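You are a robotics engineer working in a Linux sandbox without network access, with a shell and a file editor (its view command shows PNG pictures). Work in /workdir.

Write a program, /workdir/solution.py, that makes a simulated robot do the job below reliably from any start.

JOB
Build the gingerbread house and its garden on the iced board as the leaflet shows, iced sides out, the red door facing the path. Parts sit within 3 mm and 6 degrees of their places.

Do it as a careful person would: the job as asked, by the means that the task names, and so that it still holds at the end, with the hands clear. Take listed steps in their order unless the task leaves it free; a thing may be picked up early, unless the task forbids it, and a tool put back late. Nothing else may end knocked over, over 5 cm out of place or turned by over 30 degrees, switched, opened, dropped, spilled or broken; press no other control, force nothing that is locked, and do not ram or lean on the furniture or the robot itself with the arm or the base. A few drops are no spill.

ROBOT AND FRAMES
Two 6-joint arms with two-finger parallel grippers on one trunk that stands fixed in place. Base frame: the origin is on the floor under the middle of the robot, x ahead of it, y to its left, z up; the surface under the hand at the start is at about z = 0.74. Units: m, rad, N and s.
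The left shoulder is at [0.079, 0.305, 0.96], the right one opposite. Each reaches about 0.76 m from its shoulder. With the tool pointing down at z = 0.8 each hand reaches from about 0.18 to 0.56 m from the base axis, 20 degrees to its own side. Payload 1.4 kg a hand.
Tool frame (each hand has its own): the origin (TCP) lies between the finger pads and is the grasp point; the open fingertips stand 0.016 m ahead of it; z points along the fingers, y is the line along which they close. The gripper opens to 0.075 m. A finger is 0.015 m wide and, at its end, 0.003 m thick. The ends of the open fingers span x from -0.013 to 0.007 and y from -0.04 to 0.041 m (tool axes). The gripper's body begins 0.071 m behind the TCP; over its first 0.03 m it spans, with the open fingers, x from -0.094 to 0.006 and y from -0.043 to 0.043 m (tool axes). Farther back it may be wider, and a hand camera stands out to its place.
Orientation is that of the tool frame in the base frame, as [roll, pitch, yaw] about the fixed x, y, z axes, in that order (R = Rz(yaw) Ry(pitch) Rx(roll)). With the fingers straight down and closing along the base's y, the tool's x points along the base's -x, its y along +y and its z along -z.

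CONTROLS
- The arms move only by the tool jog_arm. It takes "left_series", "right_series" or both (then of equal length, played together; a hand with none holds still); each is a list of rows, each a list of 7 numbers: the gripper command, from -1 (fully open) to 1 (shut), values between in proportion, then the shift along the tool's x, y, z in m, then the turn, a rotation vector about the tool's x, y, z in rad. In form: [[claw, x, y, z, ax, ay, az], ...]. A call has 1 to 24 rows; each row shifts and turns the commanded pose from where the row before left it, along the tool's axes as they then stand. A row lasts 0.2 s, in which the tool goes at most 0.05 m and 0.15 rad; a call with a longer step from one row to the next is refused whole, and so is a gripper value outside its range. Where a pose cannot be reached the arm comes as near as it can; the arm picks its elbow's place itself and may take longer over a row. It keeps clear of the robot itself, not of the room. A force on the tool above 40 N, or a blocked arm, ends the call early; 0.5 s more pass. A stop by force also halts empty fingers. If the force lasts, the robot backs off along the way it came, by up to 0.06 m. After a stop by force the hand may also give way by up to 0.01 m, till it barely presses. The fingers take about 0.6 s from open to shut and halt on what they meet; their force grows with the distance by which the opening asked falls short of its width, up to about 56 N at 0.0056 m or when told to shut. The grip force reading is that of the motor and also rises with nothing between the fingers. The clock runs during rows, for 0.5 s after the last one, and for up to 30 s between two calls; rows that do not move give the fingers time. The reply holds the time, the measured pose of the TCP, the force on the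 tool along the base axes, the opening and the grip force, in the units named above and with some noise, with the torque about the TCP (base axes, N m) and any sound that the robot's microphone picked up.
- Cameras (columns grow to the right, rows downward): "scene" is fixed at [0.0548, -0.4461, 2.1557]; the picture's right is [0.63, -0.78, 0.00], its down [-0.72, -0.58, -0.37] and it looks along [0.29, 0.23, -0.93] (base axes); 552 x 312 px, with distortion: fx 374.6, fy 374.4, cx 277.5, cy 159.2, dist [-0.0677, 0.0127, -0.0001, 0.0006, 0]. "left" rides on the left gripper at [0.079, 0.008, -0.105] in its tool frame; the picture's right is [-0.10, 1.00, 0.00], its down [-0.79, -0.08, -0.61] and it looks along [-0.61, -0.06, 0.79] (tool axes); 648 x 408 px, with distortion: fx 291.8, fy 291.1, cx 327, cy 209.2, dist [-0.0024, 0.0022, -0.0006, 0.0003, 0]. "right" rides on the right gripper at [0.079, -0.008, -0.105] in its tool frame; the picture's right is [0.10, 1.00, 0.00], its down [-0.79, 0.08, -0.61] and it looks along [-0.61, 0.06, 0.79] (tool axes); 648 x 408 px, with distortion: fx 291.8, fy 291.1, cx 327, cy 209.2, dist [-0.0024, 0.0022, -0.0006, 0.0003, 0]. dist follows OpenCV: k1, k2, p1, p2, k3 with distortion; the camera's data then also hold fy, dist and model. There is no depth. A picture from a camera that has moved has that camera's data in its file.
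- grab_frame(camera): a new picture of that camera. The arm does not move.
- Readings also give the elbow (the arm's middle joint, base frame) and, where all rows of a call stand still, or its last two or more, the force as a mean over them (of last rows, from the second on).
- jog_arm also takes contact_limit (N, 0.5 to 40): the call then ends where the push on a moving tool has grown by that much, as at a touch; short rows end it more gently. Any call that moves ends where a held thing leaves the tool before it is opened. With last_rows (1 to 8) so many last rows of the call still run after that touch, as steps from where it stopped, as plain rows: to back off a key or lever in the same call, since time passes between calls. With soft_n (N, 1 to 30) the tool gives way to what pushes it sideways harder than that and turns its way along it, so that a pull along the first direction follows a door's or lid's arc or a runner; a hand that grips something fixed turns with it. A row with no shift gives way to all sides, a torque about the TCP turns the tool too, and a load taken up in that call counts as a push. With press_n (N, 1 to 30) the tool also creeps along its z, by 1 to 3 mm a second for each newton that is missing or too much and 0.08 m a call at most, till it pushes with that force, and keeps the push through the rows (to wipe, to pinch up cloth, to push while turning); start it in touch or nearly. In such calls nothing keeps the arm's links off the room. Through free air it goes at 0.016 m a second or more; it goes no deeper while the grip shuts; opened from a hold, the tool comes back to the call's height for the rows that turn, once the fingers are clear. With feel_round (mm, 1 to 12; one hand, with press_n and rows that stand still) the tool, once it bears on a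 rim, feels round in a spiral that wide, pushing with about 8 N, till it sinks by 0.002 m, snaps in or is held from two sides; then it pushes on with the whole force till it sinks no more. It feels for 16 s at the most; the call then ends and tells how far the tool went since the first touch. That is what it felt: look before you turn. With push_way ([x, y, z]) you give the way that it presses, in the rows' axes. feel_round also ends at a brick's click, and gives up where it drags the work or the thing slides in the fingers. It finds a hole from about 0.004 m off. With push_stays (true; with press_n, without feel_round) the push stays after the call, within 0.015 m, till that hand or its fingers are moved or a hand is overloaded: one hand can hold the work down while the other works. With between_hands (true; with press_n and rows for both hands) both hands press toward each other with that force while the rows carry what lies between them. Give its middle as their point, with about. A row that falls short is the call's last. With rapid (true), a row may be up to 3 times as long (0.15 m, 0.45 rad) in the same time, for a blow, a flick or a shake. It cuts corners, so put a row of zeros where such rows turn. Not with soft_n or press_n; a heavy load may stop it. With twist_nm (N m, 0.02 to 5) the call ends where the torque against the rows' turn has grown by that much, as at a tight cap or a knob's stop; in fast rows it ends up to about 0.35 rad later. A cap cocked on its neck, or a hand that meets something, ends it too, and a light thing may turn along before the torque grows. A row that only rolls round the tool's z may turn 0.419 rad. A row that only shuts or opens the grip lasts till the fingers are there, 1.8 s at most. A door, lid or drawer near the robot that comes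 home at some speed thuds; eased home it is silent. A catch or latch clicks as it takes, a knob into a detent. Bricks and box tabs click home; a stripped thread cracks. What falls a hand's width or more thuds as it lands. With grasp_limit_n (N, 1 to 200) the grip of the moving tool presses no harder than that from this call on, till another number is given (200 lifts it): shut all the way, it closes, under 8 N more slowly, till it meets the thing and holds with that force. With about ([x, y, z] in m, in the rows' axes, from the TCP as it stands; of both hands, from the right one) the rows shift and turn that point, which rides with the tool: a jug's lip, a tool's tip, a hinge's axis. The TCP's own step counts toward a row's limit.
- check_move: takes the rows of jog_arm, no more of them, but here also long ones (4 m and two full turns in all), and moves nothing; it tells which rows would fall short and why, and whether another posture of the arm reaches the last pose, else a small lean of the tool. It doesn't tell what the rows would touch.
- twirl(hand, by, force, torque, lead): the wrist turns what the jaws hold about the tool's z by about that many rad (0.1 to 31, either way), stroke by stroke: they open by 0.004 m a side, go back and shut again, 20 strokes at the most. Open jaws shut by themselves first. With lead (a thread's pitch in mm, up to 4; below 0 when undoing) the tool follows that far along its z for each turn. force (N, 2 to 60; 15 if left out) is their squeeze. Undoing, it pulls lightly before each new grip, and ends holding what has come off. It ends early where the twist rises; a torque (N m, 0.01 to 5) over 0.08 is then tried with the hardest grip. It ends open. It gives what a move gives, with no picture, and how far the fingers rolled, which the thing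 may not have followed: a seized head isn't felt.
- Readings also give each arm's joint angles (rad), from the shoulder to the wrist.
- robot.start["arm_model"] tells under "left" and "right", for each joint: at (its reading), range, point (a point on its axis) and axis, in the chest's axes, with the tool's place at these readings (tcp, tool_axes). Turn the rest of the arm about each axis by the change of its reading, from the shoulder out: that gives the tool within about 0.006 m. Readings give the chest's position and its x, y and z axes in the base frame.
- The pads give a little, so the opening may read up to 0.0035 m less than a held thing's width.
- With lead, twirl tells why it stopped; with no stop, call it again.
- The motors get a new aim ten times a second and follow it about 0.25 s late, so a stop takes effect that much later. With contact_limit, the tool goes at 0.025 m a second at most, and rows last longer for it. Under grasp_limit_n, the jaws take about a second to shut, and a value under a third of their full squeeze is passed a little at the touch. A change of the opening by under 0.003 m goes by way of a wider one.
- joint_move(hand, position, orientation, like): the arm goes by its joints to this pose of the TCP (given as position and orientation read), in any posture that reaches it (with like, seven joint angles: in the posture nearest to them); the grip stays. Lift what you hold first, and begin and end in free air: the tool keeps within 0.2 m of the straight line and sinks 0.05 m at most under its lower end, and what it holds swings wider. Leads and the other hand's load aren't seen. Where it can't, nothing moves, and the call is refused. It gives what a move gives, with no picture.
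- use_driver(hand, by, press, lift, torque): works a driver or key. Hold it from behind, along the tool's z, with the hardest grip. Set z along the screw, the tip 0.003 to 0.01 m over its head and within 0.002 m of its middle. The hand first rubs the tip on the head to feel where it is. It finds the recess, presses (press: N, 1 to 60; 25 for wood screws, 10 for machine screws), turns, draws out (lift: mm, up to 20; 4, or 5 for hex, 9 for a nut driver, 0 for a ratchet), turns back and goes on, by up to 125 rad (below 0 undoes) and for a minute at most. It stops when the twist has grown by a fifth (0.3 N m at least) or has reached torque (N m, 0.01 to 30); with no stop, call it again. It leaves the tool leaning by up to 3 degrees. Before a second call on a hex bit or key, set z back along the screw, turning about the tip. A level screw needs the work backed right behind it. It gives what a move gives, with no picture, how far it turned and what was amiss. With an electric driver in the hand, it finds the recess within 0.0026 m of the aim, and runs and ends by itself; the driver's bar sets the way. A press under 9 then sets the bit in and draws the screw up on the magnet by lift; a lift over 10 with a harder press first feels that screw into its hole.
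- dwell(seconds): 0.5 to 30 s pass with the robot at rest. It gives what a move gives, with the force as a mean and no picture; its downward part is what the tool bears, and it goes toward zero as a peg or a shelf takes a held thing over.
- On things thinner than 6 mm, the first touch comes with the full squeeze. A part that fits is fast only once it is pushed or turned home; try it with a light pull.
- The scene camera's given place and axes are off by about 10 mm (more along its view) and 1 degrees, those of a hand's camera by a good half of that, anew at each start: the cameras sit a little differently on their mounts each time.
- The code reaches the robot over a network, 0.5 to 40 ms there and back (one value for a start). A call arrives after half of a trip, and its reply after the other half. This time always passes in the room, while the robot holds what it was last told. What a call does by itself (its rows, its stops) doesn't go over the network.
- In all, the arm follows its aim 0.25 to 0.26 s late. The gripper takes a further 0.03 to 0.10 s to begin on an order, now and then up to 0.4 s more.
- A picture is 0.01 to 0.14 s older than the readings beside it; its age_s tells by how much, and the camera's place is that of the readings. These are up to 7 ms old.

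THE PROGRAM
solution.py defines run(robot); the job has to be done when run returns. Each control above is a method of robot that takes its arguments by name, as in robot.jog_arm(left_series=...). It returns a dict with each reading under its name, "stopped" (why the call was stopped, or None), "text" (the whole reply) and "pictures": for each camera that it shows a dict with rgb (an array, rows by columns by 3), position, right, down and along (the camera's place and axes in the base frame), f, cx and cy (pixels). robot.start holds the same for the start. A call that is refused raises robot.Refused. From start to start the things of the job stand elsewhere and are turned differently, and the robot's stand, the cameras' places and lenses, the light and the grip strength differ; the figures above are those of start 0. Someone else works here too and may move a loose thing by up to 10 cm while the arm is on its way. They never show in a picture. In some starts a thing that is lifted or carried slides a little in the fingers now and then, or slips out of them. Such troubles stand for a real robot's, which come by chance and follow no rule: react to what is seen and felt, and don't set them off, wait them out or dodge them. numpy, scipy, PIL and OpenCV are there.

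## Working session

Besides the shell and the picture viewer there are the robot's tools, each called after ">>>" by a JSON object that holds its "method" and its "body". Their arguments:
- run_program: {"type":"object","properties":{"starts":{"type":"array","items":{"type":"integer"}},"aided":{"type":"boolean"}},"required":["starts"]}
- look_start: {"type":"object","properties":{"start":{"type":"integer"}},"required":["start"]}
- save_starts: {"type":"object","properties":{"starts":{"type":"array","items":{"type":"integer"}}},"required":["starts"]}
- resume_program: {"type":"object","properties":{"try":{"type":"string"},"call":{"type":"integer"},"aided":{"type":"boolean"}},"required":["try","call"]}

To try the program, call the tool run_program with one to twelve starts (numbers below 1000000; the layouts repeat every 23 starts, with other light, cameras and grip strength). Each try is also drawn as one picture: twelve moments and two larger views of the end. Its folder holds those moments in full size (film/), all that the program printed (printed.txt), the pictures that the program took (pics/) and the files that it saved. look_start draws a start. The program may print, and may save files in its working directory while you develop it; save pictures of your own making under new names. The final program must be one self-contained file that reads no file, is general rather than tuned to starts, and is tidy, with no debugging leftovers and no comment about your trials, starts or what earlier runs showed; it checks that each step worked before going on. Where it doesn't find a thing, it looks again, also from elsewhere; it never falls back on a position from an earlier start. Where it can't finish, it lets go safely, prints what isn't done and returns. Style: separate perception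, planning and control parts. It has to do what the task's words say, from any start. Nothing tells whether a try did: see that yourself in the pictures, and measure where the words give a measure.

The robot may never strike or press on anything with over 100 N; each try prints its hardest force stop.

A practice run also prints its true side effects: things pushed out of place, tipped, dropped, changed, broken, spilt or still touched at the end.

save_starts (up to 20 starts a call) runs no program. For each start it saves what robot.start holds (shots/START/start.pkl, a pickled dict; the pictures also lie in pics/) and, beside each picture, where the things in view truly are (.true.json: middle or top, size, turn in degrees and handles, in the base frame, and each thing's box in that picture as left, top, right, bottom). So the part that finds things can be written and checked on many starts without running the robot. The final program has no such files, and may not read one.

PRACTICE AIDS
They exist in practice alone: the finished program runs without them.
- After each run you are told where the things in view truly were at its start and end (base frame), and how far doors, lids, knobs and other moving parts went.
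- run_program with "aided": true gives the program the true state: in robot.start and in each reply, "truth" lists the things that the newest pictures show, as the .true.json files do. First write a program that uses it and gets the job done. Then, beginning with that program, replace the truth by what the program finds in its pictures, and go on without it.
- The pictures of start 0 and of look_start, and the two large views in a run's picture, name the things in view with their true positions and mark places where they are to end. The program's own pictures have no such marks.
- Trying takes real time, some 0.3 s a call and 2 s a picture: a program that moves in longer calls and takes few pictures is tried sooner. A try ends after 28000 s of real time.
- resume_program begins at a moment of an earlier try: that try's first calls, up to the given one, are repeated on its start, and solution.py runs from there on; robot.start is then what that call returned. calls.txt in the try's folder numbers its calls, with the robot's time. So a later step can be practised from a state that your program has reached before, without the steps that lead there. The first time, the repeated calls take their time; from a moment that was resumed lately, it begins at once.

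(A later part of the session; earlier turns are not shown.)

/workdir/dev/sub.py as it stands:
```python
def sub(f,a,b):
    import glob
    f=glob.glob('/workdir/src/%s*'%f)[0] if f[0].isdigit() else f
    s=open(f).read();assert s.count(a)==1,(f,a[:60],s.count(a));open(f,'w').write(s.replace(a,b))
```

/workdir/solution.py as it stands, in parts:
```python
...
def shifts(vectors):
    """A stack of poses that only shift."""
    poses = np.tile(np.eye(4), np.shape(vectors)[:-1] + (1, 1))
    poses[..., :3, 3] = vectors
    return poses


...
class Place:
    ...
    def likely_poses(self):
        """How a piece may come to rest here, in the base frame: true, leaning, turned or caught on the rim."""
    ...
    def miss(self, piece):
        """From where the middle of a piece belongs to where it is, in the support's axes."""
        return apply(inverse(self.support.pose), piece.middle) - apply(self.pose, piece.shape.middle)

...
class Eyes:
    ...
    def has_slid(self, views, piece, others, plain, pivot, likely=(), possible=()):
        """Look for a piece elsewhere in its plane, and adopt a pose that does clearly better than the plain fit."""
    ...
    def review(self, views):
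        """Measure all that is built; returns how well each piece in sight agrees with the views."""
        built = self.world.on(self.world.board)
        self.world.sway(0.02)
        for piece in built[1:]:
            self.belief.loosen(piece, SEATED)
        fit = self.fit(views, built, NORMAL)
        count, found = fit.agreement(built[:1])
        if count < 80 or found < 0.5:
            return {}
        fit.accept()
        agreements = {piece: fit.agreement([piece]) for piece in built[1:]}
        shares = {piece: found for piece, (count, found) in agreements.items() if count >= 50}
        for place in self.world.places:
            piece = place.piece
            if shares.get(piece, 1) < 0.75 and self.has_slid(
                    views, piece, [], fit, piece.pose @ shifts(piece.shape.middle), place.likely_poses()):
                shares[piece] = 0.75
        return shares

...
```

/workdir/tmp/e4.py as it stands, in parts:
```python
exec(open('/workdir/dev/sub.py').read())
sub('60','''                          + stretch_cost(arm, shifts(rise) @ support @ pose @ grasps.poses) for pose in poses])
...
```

```bash
cd /workdir; cat src/80_task.py | sed -n 330,620p
```

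```text
        seating.cameras = self.watch(seating.arm, self.world.on(seating.place.support), tools)

    def measure(self, seating):
        if seating.place.kind in HOUSE:
            self.world.sway()
        self.track(seating.piece, seating.cameras, self.world.on(seating.place.support), FINE)

    def insert(self, arm, place):
        """Put the held piece in its place, unless it turns out to sit too badly in the fingers."""
        world, drive = self.world, self.drives[arm]
        costs, poses = self.planner.leaves(arm, arm.held, place, present_grasp(arm), GRACE)
        seating = Seating(arm, place, poses[0])

        def still_fits():
            return self.planner.leaves(arm, arm.held, place, present_grasp(arm), GRACE)[0][0] <= costs[0] + SETBACK

        hovers = np.array([seating.tool(place.depth + gap) for gap in (0.04, 0.03, 0.02, 0.012)])
        if misfit(arm.tool.pose, hovers[-1], PADS) > 0.03:
            hovers = arm.solve(hovers)
            merits = np.minimum(margin(hovers), 0.05) + np.minimum(arm.boxes(hovers).gap(world.obstacles()), 0.005)
            self.go(arm, *hovers[np.argsort(-merits, kind="stable")])
        self.post_watch(seating, 0, place.mouth)
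        self.confirm(arm.held, seating.cameras, world.on(place.support))
        if not still_fits():
            return
        drive.glide(seating.tool(seating.height()), seating.tool(place.mouth + HOVER + 0.002), pace=0.006)
        self.measure(seating)
        if self.lower(seating, still_fits):
            self.centre(seating)
            return self.release(seating)
        self.back_out(seating, place.depth + 2 * HOVER - seating.height())
        if still_fits():
            raise Stuck("the %s does not go in" % place.name)

    def lower(self, seating, still_fits):
        """Try the piece lightly, again and again, until it sinks in; tell whether it did."""
        place, drive = seating.place, self.drives[seating.arm]
        aside, blocks, stalls = np.zeros(3), 0, 0
        while blocks < len(PROBES) and still_fits():
            level = seating.height()
            probe = (PROBES[blocks] + (0, self.world.swayed(place))) @ [np.cross((0, 1, 0), place.way), (0, 1, 0)]
            aim = max(min(level, place.mouth + 0.004) - 0.011, 0.0 if place.drop else -0.003)
            drive.glide(seating.tool(level, aside + probe), seating.tool(aim, aside + probe), pace=0.004, free=False)
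            if not 0.003 < seating.height() < aim + 0.0045:
                self.measure(seating)
            if seating.is_tipped():
                self.ease_in(seating)
            stalls += aim + 0.0045 < seating.height() < 0.0016 + place.slack
            if seating.height() < 0.0016 + 0.0001 * blocks + 0.2 * place.drop or stalls > 1:
                return True
            if seating.height() > aim + 0.0045:
                blocks += 1
                aside = np.clip(aside - 0.5 * (seating.sideways() - probe), -0.003, 0.003)
                self.back_out(seating, HOVER)
            else:
                aside = 0 * aside
        return not place.lean and seating.height() < 0.0035

    def ease_in(self, seating):
        """Slide a tipped piece towards its lower end, so that the other one drops in when it is let go."""
        piece, place, along = seating.piece, seating.place, seating.piece.pose[:3, 0]
        self.drives[seating.arm].glide(shifts(-0.003 * np.sign(along[2]) * along) @ seating.arm.tool.pose,
                                       pace=0.002, free=False)
        piece.put(place.support.pose @ place.pose)

    def back_out(self, seating, by):
        way = seating.place.support.pose[:3, :3] @ seating.place.way
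        self.drives[seating.arm].glide(shifts(0.004 * way) @ seating.arm.tool.pose,
                                       seating.tool(seating.height() + by), pace=0.007)

    def centre(self, seating):
        """Bring a piece that has room to shift or to turn to the middle of its place."""
        drive = self.drives[seating.arm]
        for step in range(5):
            if seating.is_centred():
                break
            if step:
                drive.press_on(seating.tool(seating.height()))
            else:
                drive.glide(seating.tool(0), pace=0.003, free=False)
            self.measure(seating)

    def release(self, seating):
        piece, place = seating.piece, seating.place.upright
        sunk = -place.way * (place.drop + seating.height()) * bool(place.drop)
        piece.attach(place.support)
        piece.local, place.piece = shifts(sunk) @ piece.local, piece
        self.world.jostle(piece, 2 * SEATED)
        self.planner.daring = 0.0
        self.let_go(seating.arm)
        if place.support is self.world.board:
            self.check(place, seating.cameras)

    def stand_up(self, place):
        """Push a leaning gable upright with the fingertips, so that it drops into its slot."""
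        piece, (cost, arm, hold, goal) = place.piece, self.planner.prod(place)
        if np.isfinite(cost) and self.reach_for(arm, piece, hold):
            drive = self.drives[arm]
            drive.glide(goal, pace=0.003, free=False)
            drive.settle(goal, PADS[:1], 0.0015, 2)
            drive.draw_back()
            piece.local = place.pose
            self.world.jostle(piece, 2 * SEATED + TIPPED)
            self.inspect()

    def adjust(self, place):
        """Set a piece true that is down in its place, without lifting it."""
        world, piece = self.world, place.piece
        arm, grasps = min(((arm, self.planner.takes(arm, piece, np.zeros(3), GRACE)) for arm in world.arms),
                          key=lambda choice: choice[1].costs.min())
        grasp = grasps[grasps.costs.argmin()]
        if grasp.costs < 12 and self.reach_for(arm, piece, grasp):
            self.grip(arm, piece, grasp)
            poses, held = place.poses(), inverse(place.support.pose) @ piece.pose
            seating = Seating(arm, place, poses[np.abs(poses - held).sum(axis=(1, 2)).argmin()])
            try:
                self.post_watch(seating, 0)
                self.measure(seating)
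                self.drives[arm].glide(seating.tool(0), pace=0.003, free=False)
                self.measure(seating)
                self.centre(seating)
            finally:
                self.release(seating)

    # Checking

    def is_crooked(self, place):
        return (place.piece is not None and self.attempts[place] < 3
                and not place.holds(place.piece, 0.0025 if place.loose or place.kind == "cane" else 0.003))

    def check(self, place, cameras):
        """Look at a piece that was just let go, and at everything if something seems amiss."""
        shares = self.eyes.review([self.eyes.view(arm) for arm in cameras])
        if place.piece not in shares or min(shares.values()) < 0.4 or any(map(self.is_crooked, self.world.places)):
            self.inspect()

    def inspect(self):
        """Look the work over from both sides, and free each place whose piece is not in it."""
        world, best = self.world, {}
        for arm in world.arms:
            for view in itertools.islice(self.tour(world.board.middle + (0, 0, 0.04), 0.24, [arm]), 1):
                for piece, share in self.eyes.review([view]).items():
                    best[piece] = max(best.get(piece, 0), share)
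            self.go(arm, REST)
        for piece, share in best.items():
            if share < 0.35:
                world.lose(piece)
            else:
                world.claim(piece)

    # The order of things

    def free_pieces(self, place):
        """The pieces that could fill a place; strays come first."""
        world = self.world
        placed = [other.piece for other in world.places]
        free = [piece for piece in world.pieces if piece.name == place.kind and piece not in placed]
        return [piece for piece in free if piece in world.strays or piece.parent not in world.racks] or free

    def plan(self, place):
        """The cheapest route for a piece to this place; one that is held too badly for any goes back to its rack."""
        world, planner = self.world, self.planner
        for arm in world.arms:
            if arm.held:
                starts = [(arm, present_grasp(arm))]
                route = planner.route(arm.held, place, starts)
                return route if np.isfinite(route.cost) else planner.route(arm.held, world.homes[arm.held], starts)
        return min((planner.route(piece, place, planner.first_holds(piece)) for piece in self.free_pieces(place)),
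                   key=lambda route: route.cost)

    def advance(self, place):
        """Do the next thing that brings a piece nearer to this place."""
        if not self.held() and self.draw_near(self.free_pieces(place)):
            return
        route, grasp = self.plan(place), None
        try:
            if not np.isfinite(route.cost):
                self.planner.daring = min(self.planner.daring + GRACE / 2, 1.5 * GRACE)
                raise Stuck("no way to bring the %s to its place" % place.name)
            arm, grasp = route.holds[0]
            if arm.held is None:
                self.take(arm, route.piece, grasp)
            elif len(route.holds) > 1:
                grasp = route.holds[1][1]
                self.hand_over(arm, grasp)
            else:
                self.insert(arm, route.place)
        except Stuck:
            if grasp is not None:
                self.planner.shun(route.piece, grasp)
            if route.piece in self.world.strays and not self.held():
                self.world.lose(route.piece)
            raise
        self.attempts[route.piece] += 1
        if self.held() and self.attempts[route.piece] > 4:  # the steps may be going round in circles
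            self.planner.shun(route.piece, grasp)

    def recover(self, afresh=False):
        """After a mishap, settle which hand holds what; the free one is to watch from elsewhere.

        A piece with which nothing works is set down, to be taken afresh."""
        world = self.world
        for arm in world.arms:
            if np.abs(self.drives[arm].lag()).max() > 0.05:
                self.drives[arm].regain()
            piece, other = arm.held, world.other(arm)
            if arm.has_dropped():
                arm.held = None
                if other.held is piece:
                    piece.attach(other.tool)
                else:
                    world.lose(piece)
        for arm in world.arms:
            if arm.held and arm.held.parent is not arm.tool:
                self.let_go(arm)
            elif arm.held and (afresh or self.doubts > 2):
                self.set_down(arm)
            elif arm.held:
                self.poor_posts.append(world.other(arm).camera.pose[:3, 3])

    def held(self):
        return next((arm.held for arm in self.world.arms if arm.held), None)

    def next_place(self):
        """The first place, in the leaflet's order, that there is work to do for."""
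        held = self.held()
        return next((place for place in self.world.places if (
            place.piece is None and place.kind == held.name if held else
            place.piece is None or self.is_crooked(place))), None)

    def step(self, place):
        """Do the next thing for a place; with none left, look whether all is well."""
        world = self.world
        missing = sorted((body for body in world.unknown if body is not world.leaflet),
                         key=lambda body: body in world.pieces)
        if missing:
            (self.search if missing[0] in world.pieces else self.locate)(missing[0])
        elif place is None:
            self.inspect()
            return self.next_place() is None
        elif place.piece is None:
            self.advance(place)
        else:
            self.attempts[place] += 1
            (self.stand_up if place.props(place.piece) else self.adjust)(place)
        return False

    def build(self):
        mishaps = collections.Counter()
        with contextlib.suppress(Stuck):
            self.survey()
        for _ in range(150):
            place = self.next_place()
            try:
                if self.step(place):
                    return
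            except Stuck as mishap:
                print("Trying again: %s." % mishap)
                mishaps[place] += 1
                with contextlib.suppress(Stuck):
                    self.recover(afresh=mishaps[place] % 6 == 0)
                if mishaps[place] > 11:
                    return

    def tidy_up(self):
        """Put back what is still in a hand and the racks that were drawn near, and take both hands clear."""
        for _ in range(8):
            with contextlib.suppress(Stuck):
                self.recover()
                if self.held():
                    self.advance(self.world.homes[self.held()])
                for rack in self.world.racks:
                    if not self.held() and self.displaced(rack):
                        self.shove(rack, rack.pose @ self.origins[rack])
        for arm in self.world.arms:
            with contextlib.suppress(Stuck):
                if arm.held:
                    self.set_down(arm)
                self.go(arm, REST)

    def undone(self):
        return [place.name for place in self.world.places if place.piece is None or not place.holds(place.piece)]


def run(robot):
    builder = Builder(robot)
    builder.build()
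    builder.tidy_up()
    undone = builder.undone()
    print("Not done: %s." % ", ".join(undone) if undone else "The house and its garden are built.")
```

```bash
cd /workdir; sed -n '/^class Place/,$p' src/30_kit.py; cat tmp/w5.py
```

```text
class Place:
    """Where a piece goes on the board or in a rack, and the straight way by which it gets there."""

    def __init__(self, support, name, kind, pose, way=(0, 0, 1), depth=TENON, mouth=None):
        self.support, self.name, self.kind, self.pose = support, name, kind, pose
        self.way = np.array(way) / norm(way)
        self.depth = depth * MM  # this far back along its way, the piece is clear of all
        self.mouth = (mouth or depth) * MM  # and from here on it is guided
        self.drop = 0.006 if kind == "stick" else 0.0  # a groove leaves no room for the fingers
        self.loose = kind in ("roof", "stick")  # these are not centred by what they rest on
        self.slack = 0.0 if self.loose else 0.004  # the others drop home by themselves from this much higher
        self.piece = None
        self.upright, self.lean = self, 0.0

    def ways_in(self):
        """A gable that the hand cannot hold upright over its slot may go in leaning."""
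        leans = (12, 15, 18) if "gable" in self.kind and self.support.name == "board" else ()
        return [self] + [self.leaning(lean * DEG) for lean in leans]

    def leaning(self, lean):
        """This place, with the piece wedged in the mouth of its slot and leaning towards the robot."""
        sunk, foot = (SLOT - THICK * np.cos(lean)) / np.sin(lean) + 1, shifts(self.pose[:3, 3])
        pose = (foot @ at(0, 0.3 - SLOT / 2) @ turn(x=lean) @ at(0, THICK / 2, TENON - sunk)
                @ inverse(foot) @ self.pose)
        place = Place(self.support, self.name, self.kind, pose, pose[:3, 2], sunk)
        place.upright, place.lean, place.slack = self, lean, 0.0
        return place

    def turned(self, yaw):
        return Place(self.support, self.name, self.kind, shifts(self.pose[:3, 3]) @ turn(z=yaw))

    def poses(self):
        """All poses, alike to look at, in which the piece may be let go."""
        pose = shifts(self.way * self.drop) @ self.pose
        if self.kind != "stick":
            return pose[None]
        return np.array([pose @ turn(z=flip) @ turn(x=roll * DEG)
                         for flip in (0, np.pi) for roll in range(0, 360, 15)])

    def likely_poses(self):
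        """How a piece may come to rest here, in the base frame: true, leaning, turned or caught on the rim."""
        poses = [way.pose for way in self.ways_in()[:2]]
        if "gable" in self.kind:
            poses += [self.pose @ turn(x=lean * DEG) for lean in (-5, 5)]
        if self.kind == "cane":
            poses += [self.turned(yaw * DEG).pose for yaw in range(0, 360, 45)]
        if self.kind == "fence":
            poses += [self.pose @ at(30 * k, 0) @ turn(y=13 * k * DEG) @ at(-reach * k, 0)
                      for k in (-1, 1) for reach in (31, 35)]
        return self.support.pose @ np.array(poses)

    def miss(self, piece):
        """From where the middle of a piece belongs to where it is, in the support's axes."""
        return apply(inverse(self.support.pose), piece.middle) - apply(self.pose, piece.shape.middle)

    def holds(self, piece, tolerance=0.003):
        pose = inverse(self.support.pose) @ piece.pose
        turned = norm(offset(self.pose, pose)[3:])
        if self.kind == "stick":
            turned = np.arccos(min(abs(self.pose[:3, 0] @ pose[:3, 0]), 1))
        return piece.name == self.kind and norm(self.miss(piece)) < tolerance and turned < tolerance * 35

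    def props(self, piece):
        """Whether the piece is a gable that has its foot in this place and leans towards the robot."""
        pose, feet = inverse(self.support.pose) @ piece.pose, JOINTS[self.kind]
        return (piece.name == self.kind and "gable" in self.kind and pose[1, 2] < -2 * DEG
                and np.abs(apply(pose, feet) - apply(self.pose, feet)).max() < 0.009)

    def bears(self, piece):
        """Whether the piece is down in this place, if not quite true."""
        return self.props(piece) or self.holds(piece, 0.007) and self.miss(piece) @ self.way < 0.0025


def leaflet_steps(board=None):
    return [Place(board, *step) for step in (
        ("back gable", "window gable", at(0, 75.8, 0, 180)),
        ("front gable", "door gable", at(0, -4.7)),
        ("left wall", "wall", at(-42.25, 35.55, 0, -90), (0, 0, 1), 71, 29.5),
        ("right wall", "wall", at(42.25, 35.55, 0, 90), (0, 0, 1), 71, 29.5),
        ("left roof", "roof", roof_place(-1), (-1, 0, 1)),
        ("right roof", "roof", roof_place(1), (1, 0, 1)),
        ("ridge", "stick", at(0, 35.55, 115.4, 90), (0, 0, 1), 2),
        ("left cane", "cane", at(-34.25, -54.05, -1, 180)),
        ("right cane", "cane", at(34.25, -54.05, -1)),
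        ("left tree", "tall tree", at(-88.6, -45)),
        ("right tree", "small tree", at(88.6, -45)),
        ("left fence", "fence", at(-58.25, -92.3)),
        ("right fence", "fence", at(58.25, -92.3)))]


def finger_shape(side):
    """A finger in the tool's axes; the inside of its tip lies at y = 0."""
    shape = Shape()
    z = np.array([-44.6, -32.9, -15.1, 13.8])
    front, back = np.full(4, 8.5), np.array([-65.2, -48.4, -33.1, -5.2])
    inner, outer = (z[-1] - z) * 0.057, np.array([20.3, 15.6, 7.9, 2.4])
    a, b, c, d = (np.c_[x, side * y, z] for x, y in
                  ((front, inner), (front, outer), (back, outer), (back, inner)))
    faces = [np.r_[b, a[::-1]], np.r_[a, d[::-1]], [a[-1], b[-1], c[-1], d[-1]]]
    faces += [[p[i], p[i + 1], q[i + 1], q[i]] for p, q in ((c, b), (d, c)) for i in range(3)]
    for face in faces:
        shape.face([np.array(face)[::side]], "metal")

    def span(x0, x1, y0, y1, z0, z1):
        return (x0, min(side * y0, side * y1), z0), (x1, max(side * y0, side * y1), z1)

    shape.box(*span(-92, 9.5, 1, 26.5, -70, -43.7), "hidden")
    shape.box(*span(-92, 9.5, -33.5, 27.5, -77.5, -69), "hidden", solid=False)
    shape.block(*span(-6, 8.5, 0, 5, 2, 15.5))
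    shape.block(*span(-17, 8.5, 1, 8.5, -14, 2))
    shape.block(*span(-32, 8.5, 2, 14, -28, -14))
    shape.block(*span(-48, 8.5, 2, 20, -44, -28))
    shape.block(*span(-15, -1, 0.5, 8, -35, 6.5), 44 * DEG)
    shape.block(*span(-11, 5, 2, 20, -85, -35), 48 * DEG)
    return shape.finish()


def palm_shape():
    """The gripper's body, its motor and its camera."""
    shape = Shape()
    shape.box((-94, -48, -101), (7, 48, -75), "hidden")
    shape.box((-75, -31, -205), (-13, 31, -101), "hidden")
    shape.box((-13, -14, -135), (68, 14, -105), "hidden")
    shape.box((68, -22, -132), (100, 22, -98), "hidden")
    return shape.finish()


def wake_shape():
    """The room behind a hand: for its wrist however bent, and for drawing back."""
    shape = Shape()
    shape.box((-119, -75, -300), (31, 75, -130), "hidden")
    shape.block((-94, -48, -130), (7, 48, -101))
    shape.block((31, -24, -192), (104, 24, -96))
    return shape.finish()


def link_shapes():
    """Upper arm, forearm and wrist; the robot wants extra room round the elbow."""
    upper, fore, wrist = Shape(), Shape(), Shape()
    upper.box((-35, -40, -35), (35, 40, 299), "hidden")
    fore.box((-35, -35, 5), (275, 35, 95), "hidden")
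    fore.block((-75, -75, -50), (75, 75, 135))
    wrist.box((-31, -35, -40), (105, 35, 80), "hidden")
    return [shape.finish() for shape in (upper, fore, wrist)]
exec(open('/workdir/dev/replay.py').read())
R=Replay('060_start131');B=R.B;W=R.W
place=W.places[3]
for i,f in enumerate(R.L['fits']):
    if f['views'][0][0]>785:
        R.before_fit(i);p=place.piece;m0=place.miss(p)*1e3;F=R.fit(i);print(i,f['views'],len(f['wanted']),m0,place.miss(p)*1e3,F.agreement([p]),F.merit([p]))
```

```bash
cd /workdir; python3 - <<'E'
exec(open('dev/sub.py').read())
sub('55','''            if shares.get(piece, 1) < 0.75 and self.has_slid(
                    views, piece, [], fit, piece.pose @ shifts(piece.shape.middle), place.likely_poses()):
                shares[piece] = 0.75
''','''            if shares.get(piece, 1) < 0.75:
                seat, middle = piece.local, piece.pose @ shifts(piece.shape.middle)
                if (self.has_slid(views, piece, [], fit, middle, place.likely_poses())
                        and place.miss(piece) @ place.way > -0.004):  # nothing sinks through its seat
                    shares[piece] = 0.75
                else:
                    piece.local = seat
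''')
E
python3 dev/build.py final; cat dev/build.py; wc solution.py; python3 -m pyflakes solution.py 2>&1 | head; awk 'length>122' solution.py | head; python3 -c "import solution" ; grep -n -i -E "debug|todo|trial|start [0-9]|earlier run|open\(|pickle|truth|savez|imwrite" solution.py; sed -n 1,40p solution.py
```

```text
3212 lines
"""build.py EXPERIMENT [TRY CALL] : writes solution.py with hooks; build.py final"""
import sys,glob,pickle,zlib,base64
s=''.join(open(f).read() for f in sorted(glob.glob('/workdir/src/*.py')))
if sys.argv[1]!='final':
    s+=open('/workdir/dev/hooks.py').read()+open('/workdir/dev/'+sys.argv[1]+'.py').read()
    if len(sys.argv)>2:
        L=pickle.loads(zlib.decompress(open('/workdir/runs/%s/log.pkl'%sys.argv[2],'rb').read()));c=int(sys.argv[3])
        st=L.get('start')
        if st is None:
            st=pickle.load(open('/workdir/shots/%s/start.pkl'%sys.argv[2].split('start')[1],'rb'))
            for p in st['pictures'].values(): p['rgb']=p['rgb'].shape
        s+='\nCALL0=%d\nSTATE=%r\n'%(c,base64.b64encode(zlib.compress(pickle.dumps((st,L['states'][c])))).decode())
compile(s,'solution.py','exec');open('/workdir/solution.py','w').write(s);print(len(s.split('\n')),'lines')
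  3211  18176 156266 solution.py
python3.13: No module named pyflakes
import collections
import contextlib
import copy
import functools
import itertools
import types

import cv2
import numpy as np
from scipy.spatial.transform import Rotation

# ============================================================================
# Geometry
# ============================================================================

MM = 1e-3
DEG = np.pi / 180
TABLE_Z = 0.74


def rot(vector):
    """Rotation matrix of a rotation vector."""
    return cv2.Rodrigues(np.asarray(vector, float))[0]


def rot_vector(matrix):
    return Rotation.from_matrix(matrix).as_rotvec()


def frame(position=(0, 0, 0), rotation=None):
    pose = np.eye(4)
    pose[:3, 3] = position
    if rotation is not None:
        pose[:3, :3] = rotation
    return pose


def shift(x=0.0, y=0.0, z=0.0):
    return frame((x, y, z))
```

```bash
cd /workdir; cat src/60_plan.py
```

```text
# ============================================================================
# Planning: grasps, handovers, paths and points of view
# ============================================================================

STAND_OFF = 0.045     # a grasp is approached from this far back along the fingers
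SPARE = 0.014         # by this much the fingers open wider than what they take
LEEWAY = 0.007        # and by this much when they let go
LIFT = 0.025          # a piece is drawn this far out of its rack
MEETING_POINTS = [(0.35, 0, 0.88), (0.3, 0, 0.9), (0.33, 0.1, 0.89), (0.33, -0.1, 0.89), (0.36, 0, 0.93),
                  (0.3, 0, 0.96), (0.4, 0, 1.0), (0.35, 0.1, 0.96), (0.35, -0.1, 0.96)]
NARROW = 0.014        # a biscuit is held only lightly where it is narrower than this
GRACE = 0.002         # a plan keeps this much room in reserve for the grasp to turn out differently
HOVER = 0.006         # the gap over its place at which a piece is lined up


class Grasps:
    """Tool poses in a piece's frame, with the widths gripped, a cost for each and the openings to come with."""

    def __init__(self, poses, widths, costs, openings=None):
        self.poses, self.widths, self.costs = map(np.asarray, (poses, widths, costs))
        self.openings = np.minimum(self.widths + SPARE if openings is None else openings, FULL_OPENING)

    def __getitem__(self, index):
        return Grasps(self.poses[index], self.widths[index], self.costs[index], self.openings[index])

    def __add__(self, other):
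        return Grasps(np.r_[self.poses, other.poses], np.r_[self.widths, other.widths],
                      np.r_[self.costs, other.costs], np.r_[self.openings, other.openings])

    def __len__(self):
        return len(self.costs)

    def plus(self, costs):
        return Grasps(self.poses, self.widths, self.costs + costs, self.openings)

    def likeness(self, pose):
        apart = (self.poses - pose)[:, :3, 1:] / (1, 0.4, 0.02)
        return np.exp(-np.sum(apart ** 2, axis=(1, 2)))

    def best(self, count):
        """The cheapest ones, thinned out so that they differ."""
        rank, chosen = self.costs.copy(), []
        while len(chosen) < count and np.isfinite(rank).any():
            chosen.append(rank.argmin())
            rank += self.likeness(self.poses[chosen[-1]])
            rank[chosen[-1]] = np.inf
        return self[np.array(chosen, int)]


def present_grasp(arm):
    return Grasps([inverse(arm.held.local)], [arm.width], [0.0])


def both_ways(tip, closing, along, width, cost):
    """The two tool poses that put the fingertips at a point, given in millimetres."""
    return [(frame((tip - 14.5 * along) * MM, np.c_[np.cross(y, along), y, along]), width * MM, cost)
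            for y in (closing, -closing)]


def pinches(shape, slack):
    """Grasps on a biscuit's two faces, from every side; best within some slack of its middle."""
    mask = np.zeros((500, 500), np.uint8)
    cv2.fillPoly(mask, [np.rint(loop + 250).astype(np.int32) for loop in shape.loops], 1)
    z, x = np.argwhere(mask).mean(axis=0) - 250
    middle, grasps = np.array([x, 0, z]), []

    def inside(points):
        return mask[tuple(np.rint(points[..., [2, 0]].T + 250).astype(int))]

    for angle, aside in itertools.product(np.arange(0, 360, 15) * DEG, range(-63, 64, 7)):
        along = np.array([np.sin(angle), 0, -np.cos(angle)])
        side = np.cross((0, 1, 0), along)
        line = middle + aside * side + np.outer(np.arange(-90, 90), along)
        hits = inside(line)
        for depth in (9.5, 15, 22, 30) if hits.any() else ():
            tip = line[hits.argmax()] + depth * along
            pad = tip + np.array([a * side - b * along for a in range(-6, 7, 2) for b in range(1, 20, 2)])
            cover, after_slide = inside(pad).mean(), inside(pad + (0, 0, 15)).mean()
            if cover > 0.35 and inside(tip - 2 * along):
                cost = (5 * (1 - cover) ** 2 + 4 * (1 - after_slide) ** 4
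                        + norm((tip - 8 * along - middle) / (slack, 60, 60)) ** 2)
                grasps += both_ways(tip, np.array([0.0, 1, 0]), along, THICK, cost)
    return grasps


def clasps(centre, closing, depth, cost):
    """Grasps across a cane at one spot, from all round the level line of closing."""
    ways = [rot(angle * DEG * np.array(closing)) @ (0, 0, 1) for angle in range(0, 360, 15)]
    return [grasp for along in ways for grasp in both_ways(centre + depth * along, np.array(closing), along, 7.7, cost)]


def on_tiptoe(tilt):
    """The tool pose, tilted by so many degrees, that has the leading corner of the fingertips at the origin."""
    return turn(y=-tilt * DEG) @ at(-7 * np.sign(tilt) - 1.5, 0, -14.5)


def nips():
    """Grasps across the stick, with the fingertips a little past its axis."""
    return [(turn(x=roll * DEG) @ at(x, 0, past, yaw) @ on_tiptoe(tilt),
             10.8 * MM, (x / 36) ** 2 + 2.5 / past + (tilt / 90) ** 2)
            for x, roll, yaw, tilt, past in itertools.product(
                (-30, -15, 0, 15, 30), range(0, 360, 15), (0, 180), range(-45, 76, 15), (2, 4, 6.5))]


def grasp_set(kind):
    """The grasps for everyday use; biscuits are safest taken by their faces."""
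    shape, grasps = SHAPES[kind], []
    if kind == "cane":
        for z, angle in itertools.product((12, 26, 40), np.arange(0, 180, 22.5) * DEG):
            grasps += clasps((0, 0, z), (np.sin(angle), np.cos(angle), 0.0), 9, 1.3)
        grasps += clasps((6, 0, 58), (0.0, 1.0, 0.0), 12, 0.2)
    grasps = grasps or (nips() if kind == "stick" else pinches(shape, 15 if kind == "fence" else 60))
    grasps = Grasps(*zip(*grasps))
    return grasps[hand_boxes(grasps.poses, grasps.openings).gap(shape.boxes) > 0.0015]


def with_edge_holds(kind, grasps):
    """These grasps, and those across the edges of a piece that lies flat, with the fingertips just off the ground."""
    for x, z, width, direction, tight in SPANS[kind]:
        span = at(x, 0, z) @ turn(y=-direction * DEG) @ turn(x=90 * DEG) @ turn(z=90 * DEG)
        opening = width * MM + (LEEWAY if tight else SPARE)
        cost = 4 if width * MM < NARROW and kind not in CANDY else 1
        holds = Grasps(*zip(*[
            (span @ turn(y=face * DEG) @ at(0, 0, 2.0, yaw) @ at(aside + 6 * np.sign(tilt) - tilt / 7.5, 0)
             @ on_tiptoe(tilt), width * MM, cost + (tilt / 35) ** 2 + (aside / 4) ** 2, opening)
            for face, yaw, tilt, aside in itertools.product((0, 180), (0, 180), range(-30, 46, 15), range(-4, 5, 2))]))
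        gaps = hand_boxes(holds.poses, holds.openings).gap(SHAPES[kind].boxes)
        grasps += holds.plus(penalty(gaps, 0.0, 0.002))[gaps > 0.0005]
    return grasps


def edge_pushes():
    """Tool poses, in a rack's frame, with both fingertips before its near side."""
    return Grasps(*zip(*[
        push for y, pitch in itertools.product((-88, -94), np.array((15, 22, 30)) * DEG) for push in both_ways(
            np.array([0, y, -9.0]), np.array([1.0, 0, 0]), np.array([0, np.sin(pitch), -np.cos(pitch)]), 46, 1 - pitch)]))


def until_touch(tool, opening, way, boxes):
    """The tool pose, shifted along a way, at which the fingers come up against these boxes."""
    tools = shifts(np.outer(np.arange(0, 0.03, 0.0005), way)) @ tool
    clear = finger_boxes(tools, opening).gap(boxes) > 0
    return tools[np.argmax(clear[:-1] & ~clear[1:])]


def prods(shape, way):
    """Tool poses, in a gable's frame, with the fingertips before the face that is to be pushed this way."""
    choices = []
    for yaw, pitch in itertools.product(range(-45, 46, 15), np.array((35, 50, 65)) * DEG):
        axes = rot((0, 0, yaw * DEG))
        along = axes @ (way * np.sin(pitch) - (0, 0, np.cos(pitch)))
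        choices += [(shifts(-HOVER * way) @ until_touch(pose, SPARE, way, shape.boxes), width, cost)
                    for pose, width, cost in both_ways((0, 0, 68) - 25 * way, axes[:, 0], along, 0, (yaw / 45) ** 2)]
    choices = Grasps(*zip(*choices))
    return choices[hand_boxes(choices.poses, SPARE).gap(shape.boxes) > 0.8 * HOVER]


def penalty(value, least, ample):
    """A cost that is small for an ample value, and grows without bound towards the least."""
    return np.where(value > least, ((ample - least) / np.maximum(value - least, 1e-9)) ** 1.5 / 4, np.inf)


def height_cost(poses):
    """Brittle things are best carried low."""
    return 15 * np.maximum(poses[..., 2, 3] - 0.89, 0)


def posture_cost(arm, tools, grace=0.0):
    return penalty(margin(arm.solve(tools)) + 10 * grace, 0.0, 0.2)


def stretch_cost(arm, tools):
    """Fine work goes badly with the elbow all but straight."""
    return np.interp(arm.solve(tools)[..., 2] - FOREARM_BEND, (0.33, 0.47), (7, 0))


def station_cost(arm, piece, grasps, spare, rise, obstacles, grace=0.0):
    """The cost of taking or leaving a piece at a pose, by each grasp."""
    tools = piece @ grasps.poses
    above = rise * (1 + 0.025 / max(norm(rise), 0.001))
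    stops = np.stack([tools, tools @ shift(z=-STAND_OFF), shifts(rise) @ tools, tools, shifts(above) @ tools])
    costs = posture_cost(arm, stops[:3], grace).max(axis=0)
    able = np.flatnonzero(costs < 20)
    costs[costs >= 20] = np.inf
    if len(able):
        openings = np.minimum(np.add.outer((spare, spare, 0, 0, 0), grasps.widths[able]), FULL_OPENING)
        gaps = arm.boxes(arm.solve(stops[:, able]), openings, load=False).gap(obstacles, 0.015)
        costs[able] += penalty(gaps.min(axis=0) + grace, 0.0, 0.006)
    return costs


def meeting_cost(first, second, grace=0.0):
    """For each pair of grasps, the cost of two hands holding one piece by them."""
    def room(tools, openings):
        return Boxes.join([hand_boxes(tools, openings), WAKE.boxes.at(tools)])

    costs = np.empty((len(first), len(second)))
    for i, (pose, opening) in enumerate(zip(first.poses, first.openings)):
        gaps = room(inverse(pose) @ second.poses, second.openings).gap(room(np.eye(4), opening), 0.025)
        costs[i] = penalty(gaps + grace, 0.003, 0.016)
    return costs


class Route:
    """How a piece gets to its place: the hands in turn, each with its grasp."""

    def __init__(self, piece, place, cost=np.inf, holds=()):
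        self.piece, self.place, self.cost, self.holds = piece, place, cost, holds


class Planner:
    HANDOVER = 4.0
    LEANING = 60.0
    STOPOVER = 3.0

    def __init__(self, world):
        self.world = world
        self.daring = 0.0  # by this much a plan may go nearer to things, where there is no other
        self.grasps = {kind: grasp_set(kind) for kind in SHAPES}
        self.stray_grasps = {kind: with_edge_holds(kind, grasps) for kind, grasps in self.grasps.items()}

    def shun(self, piece, grasp):
        """Make grasps like one that failed less likely to be chosen."""
        for sets in (self.grasps, self.stray_grasps):
            sets[piece.name] = sets[piece.name].plus(2 * sets[piece.name].likeness(grasp.poses))

    def way_out(self, piece):
        """The shift that frees a piece from where it is."""
        for place in self.world.places:
            if piece.name == place.kind and norm(place.miss(piece)) < 0.015:
                return self.world.board.pose[:3, :3] @ place.way * max(place.depth + HOVER, LIFT)
        return np.array([0, 0, LIFT])

    def takes(self, arm, piece, rise, grace=0.0):
        """The piece's grasps, with the cost of taking it from where it is."""
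        world, grasps, pose = self.world, self.grasps[piece.name], piece.pose
        if piece in world.strays:
            grasps, bedded = self.stray_grasps[piece.name], world.bedded(piece.shape, pose[None])[0]
            pose = bedded if abs(bedded[2, 3] - pose[2, 3]) < 0.005 else pose
        return grasps.plus(station_cost(arm, pose, grasps, SPARE, rise, world.obstacles([piece]), grace + self.daring))

    def leaves(self, arm, piece, place, grasps, grace=0.0):
        """For each grasp, the cost of putting a piece in its place, and the pose it then has."""
        support, obstacles = place.support.pose, self.world.obstacles([piece])
        rise = support[:3, :3] @ place.way * (place.depth + HOVER)
        poses, raised = place.poses(), support @ shifts(place.way * min(place.slack, 2 * grace))
        lined_up = support @ shifts(place.way * (place.mouth + HOVER))
        costs = np.array([station_cost(arm, raised @ pose, grasps, LEEWAY, rise, obstacles, grace + self.daring)
                          + stretch_cost(arm, lined_up @ pose @ grasps.poses) for pose in poses])
        return costs.min(axis=0) + self.LEANING * place.lean, poses[costs.argmin(axis=0)]

    def meeting_poses(self, piece, middle, askew=0.0):
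        """Poses of the piece in the free air before the board; each angle askew gives other ones."""
        return shifts(middle) @ turn(x=askew) @ TURNINGS @ shifts(-piece.shape.middle)

    def handover_costs(self, piece, giver, given, taken):
        """For each pair of grasps, the cost of passing the piece from one to the other."""
        poses = self.meeting_poses(piece, (0.36, 0, 0.93))[:, None]
        giving = posture_cost(giver, poses @ given.poses).astype(np.float32)
        taking = posture_cost(self.world.other(giver), poses @ taken.poses).astype(np.float32)
        postures = np.array([(column[:, None] + taking).min(axis=0) for column in giving.T])
        return self.HANDOVER + postures + meeting_cost(given, taken)

    def passing_cost(self, giver, given, grasp):
        """The cost of the other hand's coming to this grasp, with the giver standing as it does."""
        tools = giver.tool.pose @ inverse(given.poses[0]) @ grasp.poses @ np.array([np.eye(4), shift(z=-STAND_OFF)])
        return (meeting_cost(given, grasp[None], GRACE)[0, 0]
                + posture_cost(self.world.other(giver), tools, GRACE).max())

    def first_holds(self, piece):
        return [(arm, self.takes(arm, piece, self.way_out(piece))) for arm in self.world.arms]

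    def route(self, piece, place, starts):
        """The cheapest route from any of the first holds, given as arms with their grasps.

        A cane may first be stood in a hole turned another way, and be taken up again from there."""
        world, grasps, places = self.world, self.grasps[piece.name], place.ways_in()
        routes = [self.direct(piece, way, starts) for way in places]
        if place.support is world.board and place.kind == "cane" and routes[0].cost > self.STOPOVER:
            routes += [self.stopover(piece, place, starts, hole.turned(yaw * DEG)) for hole in world.places
                       if hole.kind == "cane" and hole.piece is None for yaw in (-50, -90, -130)]
        for count, way, (arm, first) in itertools.product((1, 2, 3), places, starts):
            least = min(*(route.cost for route in routes), 200) - count * (self.HANDOVER + 1) - first.costs.min()
            if least > 0:
                last = grasps.plus(self.leaves(world.other(arm) if count % 2 else arm, piece, way, grasps)[0])
                if last.costs.min() < least:
                    stages = [first.best(60)] + [grasps.best(120)] * (count - 1) + [last.best(60)]
                    routes.append(self.relay(piece, way, arm, stages))
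        return min(routes, key=lambda route: route.cost)

    def direct(self, piece, place, starts):
        """The cheapest route in one hand."""
        routes = [Route(piece, place)]
        for arm, first in starts:
            first = first[np.isfinite(first.costs)]
            if len(first):
                costs = first.costs + self.leaves(arm, piece, place, first, GRACE if arm.held else 0.0)[0]
                routes.append(Route(piece, place, costs.min(), [(arm, first[costs.argmin()])]))
        return min(routes, key=lambda route: route.cost)

    def stopover(self, piece, place, starts, stop):
        """The route to a stop on the way, at the cost of going on from there too."""
        route = self.direct(piece, stop, starts)
        with piece.supposed(place.support.pose @ route.place.pose):
            route.cost += self.STOPOVER + self.direct(piece, place, self.first_holds(piece)).cost
        return route

    def relay(self, piece, place, arm, stages):
        """The cheapest chain of grasps, one from each stage, with the hands taking turns."""
        if not all(map(len, stages)):
            return Route(piece, place)
        costs, chains = stages[0].costs, [[(arm, grasp)] for grasp in stages[0]]
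        for given, taken in zip(stages, stages[1:]):
            totals = costs[:, None] + self.handover_costs(piece, arm, given, taken) + taken.costs
            arm, costs = self.world.other(arm), totals.min(axis=0)
            chains = [chains[i] + [(arm, grasp)] for i, grasp in zip(totals.argmin(axis=0), taken)]
        return Route(piece, place, costs.min(), chains[costs.argmin()])

    def meeting(self, giver, grasp, askew):
        """The giver's postures for passing its piece on to this grasp, best first."""
        piece, taker = giver.held, self.world.other(giver)
        poses = np.concatenate([self.meeting_poses(piece, middle, askew) for middle in MEETING_POINTS])
        giving, taking = poses @ inverse(piece.local), poses @ grasp.poses
        back = shift(z=-STAND_OFF)
        stops = [(giver, giving), (giver, giving @ back), (taker, taking), (taker, taking @ back)]
        costs = sum(posture_cost(arm, tools) for arm, tools in stops)
        costs += 0.1 * sum(np.abs(arm.solve(tools) - REST).sum(axis=1) for arm, tools in stops[::2])
        costs += height_cost(poses @ shifts(piece.shape.middle))
        cheapest = np.argsort(costs.reshape(len(MEETING_POINTS), -1), axis=1)[:, :10]
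        obstacles, choices = self.world.obstacles(), []
        for index in (cheapest.T + len(TURNINGS) * np.arange(len(MEETING_POINTS))).ravel():
            if np.isfinite(costs[index]):
                gives, takes = giver.solve(giving[index]), taker.solve(taking[index])
                room = min(arm.boxes(arm.solve(tools[index])).gap(obstacles) for arm, tools in stops)
                apart = min(giver.link_boxes(gives).gap(taker.boxes(takes)),
                            taker.link_boxes(takes).gap(giver.boxes(gives)))
                choices.append((costs[index] + penalty(min(room, apart), 0.015, 0.03), index))
        return [giver.solve(giving[index]) for cost, index in sorted(choices) if np.isfinite(cost)]

    def prod(self, place):
        """The hand and the tool pose, in its frame, that push a leaning gable upright; and where the tool ends."""
        world, piece, way = self.world, place.piece, place.pose[1, :3]
        holds, obstacles = prods(piece.shape, way), world.obstacles([piece])
        upright = place.support.pose @ place.pose @ shifts(HOVER * way)
        costs = np.array([holds.costs + sum(station_cost(arm, pose, holds, SPARE, np.zeros(3), obstacles)
                                            for pose in (piece.pose, upright)) for arm in world.arms])
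        hand, index = np.unravel_index(costs.argmin(), costs.shape)
        return costs.min(), world.arms[hand], holds[index], upright @ holds.poses[index]

    def reach_cost(self, piece):
        return min(grasps.costs.min() for _, grasps in self.first_holds(piece))

    def nearer_pose(self, rack):
        """Where a rack is best drawn to for its pieces to be within reach; None if it had better stay."""
        world = self.world
        others = Boxes.join([body.boxes() for body in world.things() if not body.rides_on(rack)])

        def cost(pose):
            with rack.supposed(pose):
                return sum(min(self.reach_cost(piece), 8) for piece in world.on(rack)[1:])

        best, least, room = None, cost(rack.pose) - 0.5, rack.boxes().gap(others, 0.025)
        for distance, aside in itertools.product((0.03, 0.05, 0.07, 0.09, 0.11), (-0.35, 0, 0.35)):
            pose = rack.pose @ shift(aside * distance, -distance)
            if rack.shape.boxes.at(pose).gap(others) >= room and cost(pose) + 12 * distance < least:
                best, least = pose, cost(pose) + 12 * distance
        return best

    def shove(self, rack, goal):
        """The hand and the tool pose, in the rack's frame, that slide it to a goal.

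        It is pushed by its near side, and drawn by open fingers low round one of its biscuits."""
        world, move = self.world, offset(rack.pose, goal)[:3]
        options = [(edge_pushes(), [])] if move[1] > 0 else []
        for piece in world.on(rack)[1:] if move[1] < 0 else ():
            grasps = self.grasps[piece.name]
            poses = piece.local @ grasps.poses
            tips = poses[:, :3] @ (0, 0, 0.0145, 1)
            costs = tips[:, 2] / 0.02 + np.abs(np.cross(tips, move)[:, 2]) / norm(move) / 0.02
            options += [(Grasps(poses, grasps.widths, costs), [piece])] * (
                piece.name not in CANDY and piece not in world.strays)
        choices = []
        for arm, (holds, between_fingers) in itertools.product(world.arms, options):
            for pose in (rack.pose, goal):
                with rack.supposed(pose):
                    holds = holds.plus(station_cost(arm, pose, holds, SPARE, np.zeros(3),
                                                    world.obstacles(between_fingers)))
            choices.append((holds.costs.min(), arm, holds[holds.costs.argmin()]))
        return min(choices, key=lambda choice: choice[0], default=(np.inf, None, None))
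```

```bash
cd /workdir; python3 - <<'E'
import ast,re,collections
s=open('solution.py').read();t=ast.parse(s)
words=collections.Counter(re.findall(r'[A-Za-z_]\w*',s))
for n in ast.walk(t):
    if isinstance(n,(ast.FunctionDef,ast.ClassDef)) and words[n.name]<2 and not n.name.startswith('__'): print('unused',n.name)
    if isinstance(n,ast.Assign):
        for x in n.targets:
            for y in ast.walk(x):
                if isinstance(y,ast.Name) and words[y.id]<2: print('unused',y.id)
                if isinstance(y,ast.Attribute) and words[y.attr]<2: print('unused attr',y.attr)
    if isinstance(n,ast.Import):
        for a in n.names:
            if words[a.name]<2: print('unused import',a.name)
print(re.findall(r'print\(.*',s))
E
cat src/70_motion.py; cp solution.py tmp/final_061.py; rm -rf tmp/src_061; cp -r src tmp/src_061
```

```text
unused import numpy
['print("Trying again: %s." % mishap)', 'print("Not done: %s." % ", ".join(undone) if undone else "The house and its garden are built.")']


# ============================================================================
# Control: moving soft arms with friction in their joints
# ============================================================================

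FRICTION = np.array([0.005, 0.014, 0.009, 0.0095, 0.008, 0.007])  # lag of each joint, rad
GENTLE, UNLIMITED = 8.0, 200.0  # limits on the squeeze, N
STRAIN = 0.055  # a tool that lags by this much pushes with some 10 N


def in_rows(start, goals):
    """Poses that lead through the goals in steps short enough for a row."""
    poses = [start]
    for goal in goals:
        step = offset(poses[-1], goal)
        poses += list(between(poses[-1], goal, int(max(norm(step[:3]) / 0.045, norm(step[3:]) / 0.14)) + 1))
    return poses[1:]


class Drive:
    """Moves one arm. Joints lag their command by their friction, which it makes up for."""

    def __init__(self, robot, world, arm, drives):
        self.robot, self.world, self.arm, self.drives = robot, world, arm, drives
        self.command = arm.read_pose(arm.joints)
        self.grip = float(1 - 2 * min(arm.opening / FULL_OPENING, 1))
        self.droop = np.zeros(6)
        self.limit = UNLIMITED

    def send(self, postures, grip=None, **options):
        """Command the postures, one a row, and then a row in which only the grip may change."""
        grip = self.grip if grip is None else grip
        poses = in_rows(self.command, self.arm.read_pose(postures))
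        poses.append(poses[-1])
        while poses:
            poses = self.play(poses[:24], grip, options) + poses[24:]

    def play(self, poses, grip, options):
        """One call; returns the poses that remain if a merely light hold has ended it early."""
        rows = [[self.grip] + offset(a, b).tolist() for a, b in zip([self.command] + poses, poses)]
        rows[-1][0] = grip
        try:
            reply = self.robot.jog_arm(**{self.arm.name + "_series": rows}, **options)
        except self.robot.Refused as refusal:
            raise Stuck("the %s arm would not move: %s" % (self.arm.name, refusal))
        self.grip = grip
        for arm in self.world.arms:
            arm.take_reading(reply)
        self.command, cut_short = poses[-1], "out of reach" in reply["text"]
        for drive in self.drives.values() if reply["stopped"] or cut_short else ():
            drive.regain()
        if any(arm.has_dropped() for arm in self.world.arms):
            raise Stuck("a piece has slipped out of the fingers")
        if cut_short:
            raise Stuck("the %s arm cannot get there" % self.arm.name)
        if not reply["stopped"]:
            return []
        if "held thing" not in reply["stopped"]:
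            raise Stuck("the %s arm was stopped: %s" % (self.arm.name, reply["stopped"]))
        nearest = np.argmin([norm(offset(self.command, pose) * np.repeat((1, 0.2), 3)) for pose in poses])
        return in_rows(self.command, poses[nearest:])

    def regain(self):
        """Set the command anew to where the arm is, after a call that may have left it elsewhere."""
        arm = self.arm
        self.command = arm.read_pose(arm.joints)
        with contextlib.suppress(self.robot.Refused):
            arm.take_reading(self.robot.joint_move(
                hand=arm.name, position=self.command[:3, 3].tolist(), like=arm.angles,
                orientation=Rotation.from_matrix(self.command[:3, :3]).as_euler("xyz").tolist()))

    def lag(self):
        return self.arm.read_joints(self.command) - self.arm.joints - self.droop

    def learn(self, change):
        """After a free move, what lag is not friction is droop; a stretched arm lags for other reasons."""
        moved = (np.abs(change) > 0.012) & (self.arm.joints[2] > 0.7)
        self.droop += 0.25 * moved * np.clip(self.lag() - FRICTION * np.sign(change), -0.012, 0.012)

    def leg(self, a, b, obstacles):
        """Postures for the rows from a to b: slow near things, and towards both ends."""
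        line = joint_line(a, b, 0.02)
        done = np.abs(line - a).max(axis=1)
        pace = np.minimum(np.interp(self.arm.boxes(line).gap(obstacles), (0.005, 0.035), (0.025, 0.09)),
                          0.025 + 0.7 * np.minimum(done, done[-1] - done))
        rows = np.r_[0, np.cumsum(2 * np.diff(done) / (pace[1:] + pace[:-1]))]
        shares = np.interp(np.linspace(0, rows[-1], int(rows[-1]) + 2)[1:], rows, np.linspace(0, 1, len(line)))
        return a + np.outer(shares, b - a) + self.droop + FRICTION * np.clip((b - a) / 0.003, -1, 1)

    def travel(self, path):
        """Go through postures in the free air."""
        obstacles = self.world.around(self.arm)
        legs = [(a, b) for a, b in zip([self.arm.joints] + path, path) if np.abs(b - a).max() > 0.002]
        if legs:
            self.send(np.concatenate([self.leg(a, b, obstacles) for a, b in legs]))
            self.learn(legs[-1][1] - legs[-1][0])

    def glide(self, *goals, pace=0.012, free=True, load=0.0):
        """Move the true tool straight through poses nearby, by the pace in each row."""
        arm, poses, ways = self.arm, [self.arm.tool.pose], []
        for goal in goals:
            step = offset(poses[-1], goal)
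            count = int(max(norm(step[:3]), 0.2 * norm(step[3:])) / pace) + 1
            poses += list(between(poses[-1], goal, count))
            ways += [count] * count
        changes = arm.solve(np.array(poses))
        ways = np.clip(np.diff(changes, axis=0) * np.array(ways)[:, None] / 0.0015, -1, 1)
        backlash = arm.flaws.values[12:] * np.abs(ways) * (np.sign(ways) - arm.slack_side)
        before, rest = arm.joints, arm.joints + self.droop + load
        self.send(rest + np.r_[0.8 * FRICTION * ways[:1], changes[1:] - changes[0] + backlash + FRICTION * ways])
        if free and len(goals) == 1:
            self.learn(arm.joints - before)

    def settle(self, goal, spots, tolerance, tries=4):
        """Glide until spots on the tool are where the goal puts them; returns by how much they miss.

        A stretched arm tends to overshoot, so less is asked with each try."""
        for attempt in range(tries):
            if misfit(self.arm.tool.pose, goal, spots) < tolerance * (1 + 0.3 * attempt):
                break
            self.glide(goal)
        return misfit(self.arm.tool.pose, goal, spots)

    def draw_back(self):
        self.glide(self.arm.tool.pose @ shift(z=-STAND_OFF), pace=0.008, free=False)

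    def jaws(self, width, limit=None):
        """The jaws shake the joints loose, so the arm is first relieved of what it still lags."""
        options = {} if limit in (None, self.limit) else {"grasp_limit_n": limit}
        self.limit = limit or self.limit
        self.send([self.arm.joints + 0.5 * self.droop], float(np.clip(1 - 2 * width / FULL_OPENING, -1, 1)), **options)

    def prepare(self, width):
        """The jaws step by whole millimetres from where they stand, so they start from shut."""
        self.jaws(0.0, UNLIMITED)
        self.jaws(width)

    def pinch(self, width, firmly):
        """Biscuits shatter under a firm squeeze: on their faces, ask for just a little less than the width,
        and across their edges have the force limited."""
        if firmly or width < NARROW:
            self.jaws((width / MM // 2 * 2 + 0.4 - 2 * firmly) * MM)
        else:
            self.jaws(0.0, GENTLE)
        return self.arm.grips(width)

    def push(self, goal, stride):
        """Glide in strides against a load that the joints give way to; returns the share of the way made."""
        arm, start = self.arm, self.arm.tool.pose
        move, done = offset(start, goal), 0.0
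        length = norm(move[:3])
        for _ in range(int(length / stride) + 10):
            if done > length - 0.002 or norm(offset(arm.read_pose(arm.joints), self.command)[:3]) > STRAIN:
                break
            self.press_on(start @ nudge(move * min((done + stride) / length, 1)))
            done = offset(start, arm.tool.pose)[:3] @ move[:3] / length
        return done / length

    def press_on(self, goal):
        """Glide on, keeping up the force that the joints already bear beyond their friction."""
        lag = self.lag()
        self.glide(goal, pace=0.004, free=False, load=lag - np.clip(lag, -FRICTION, FRICTION))
```

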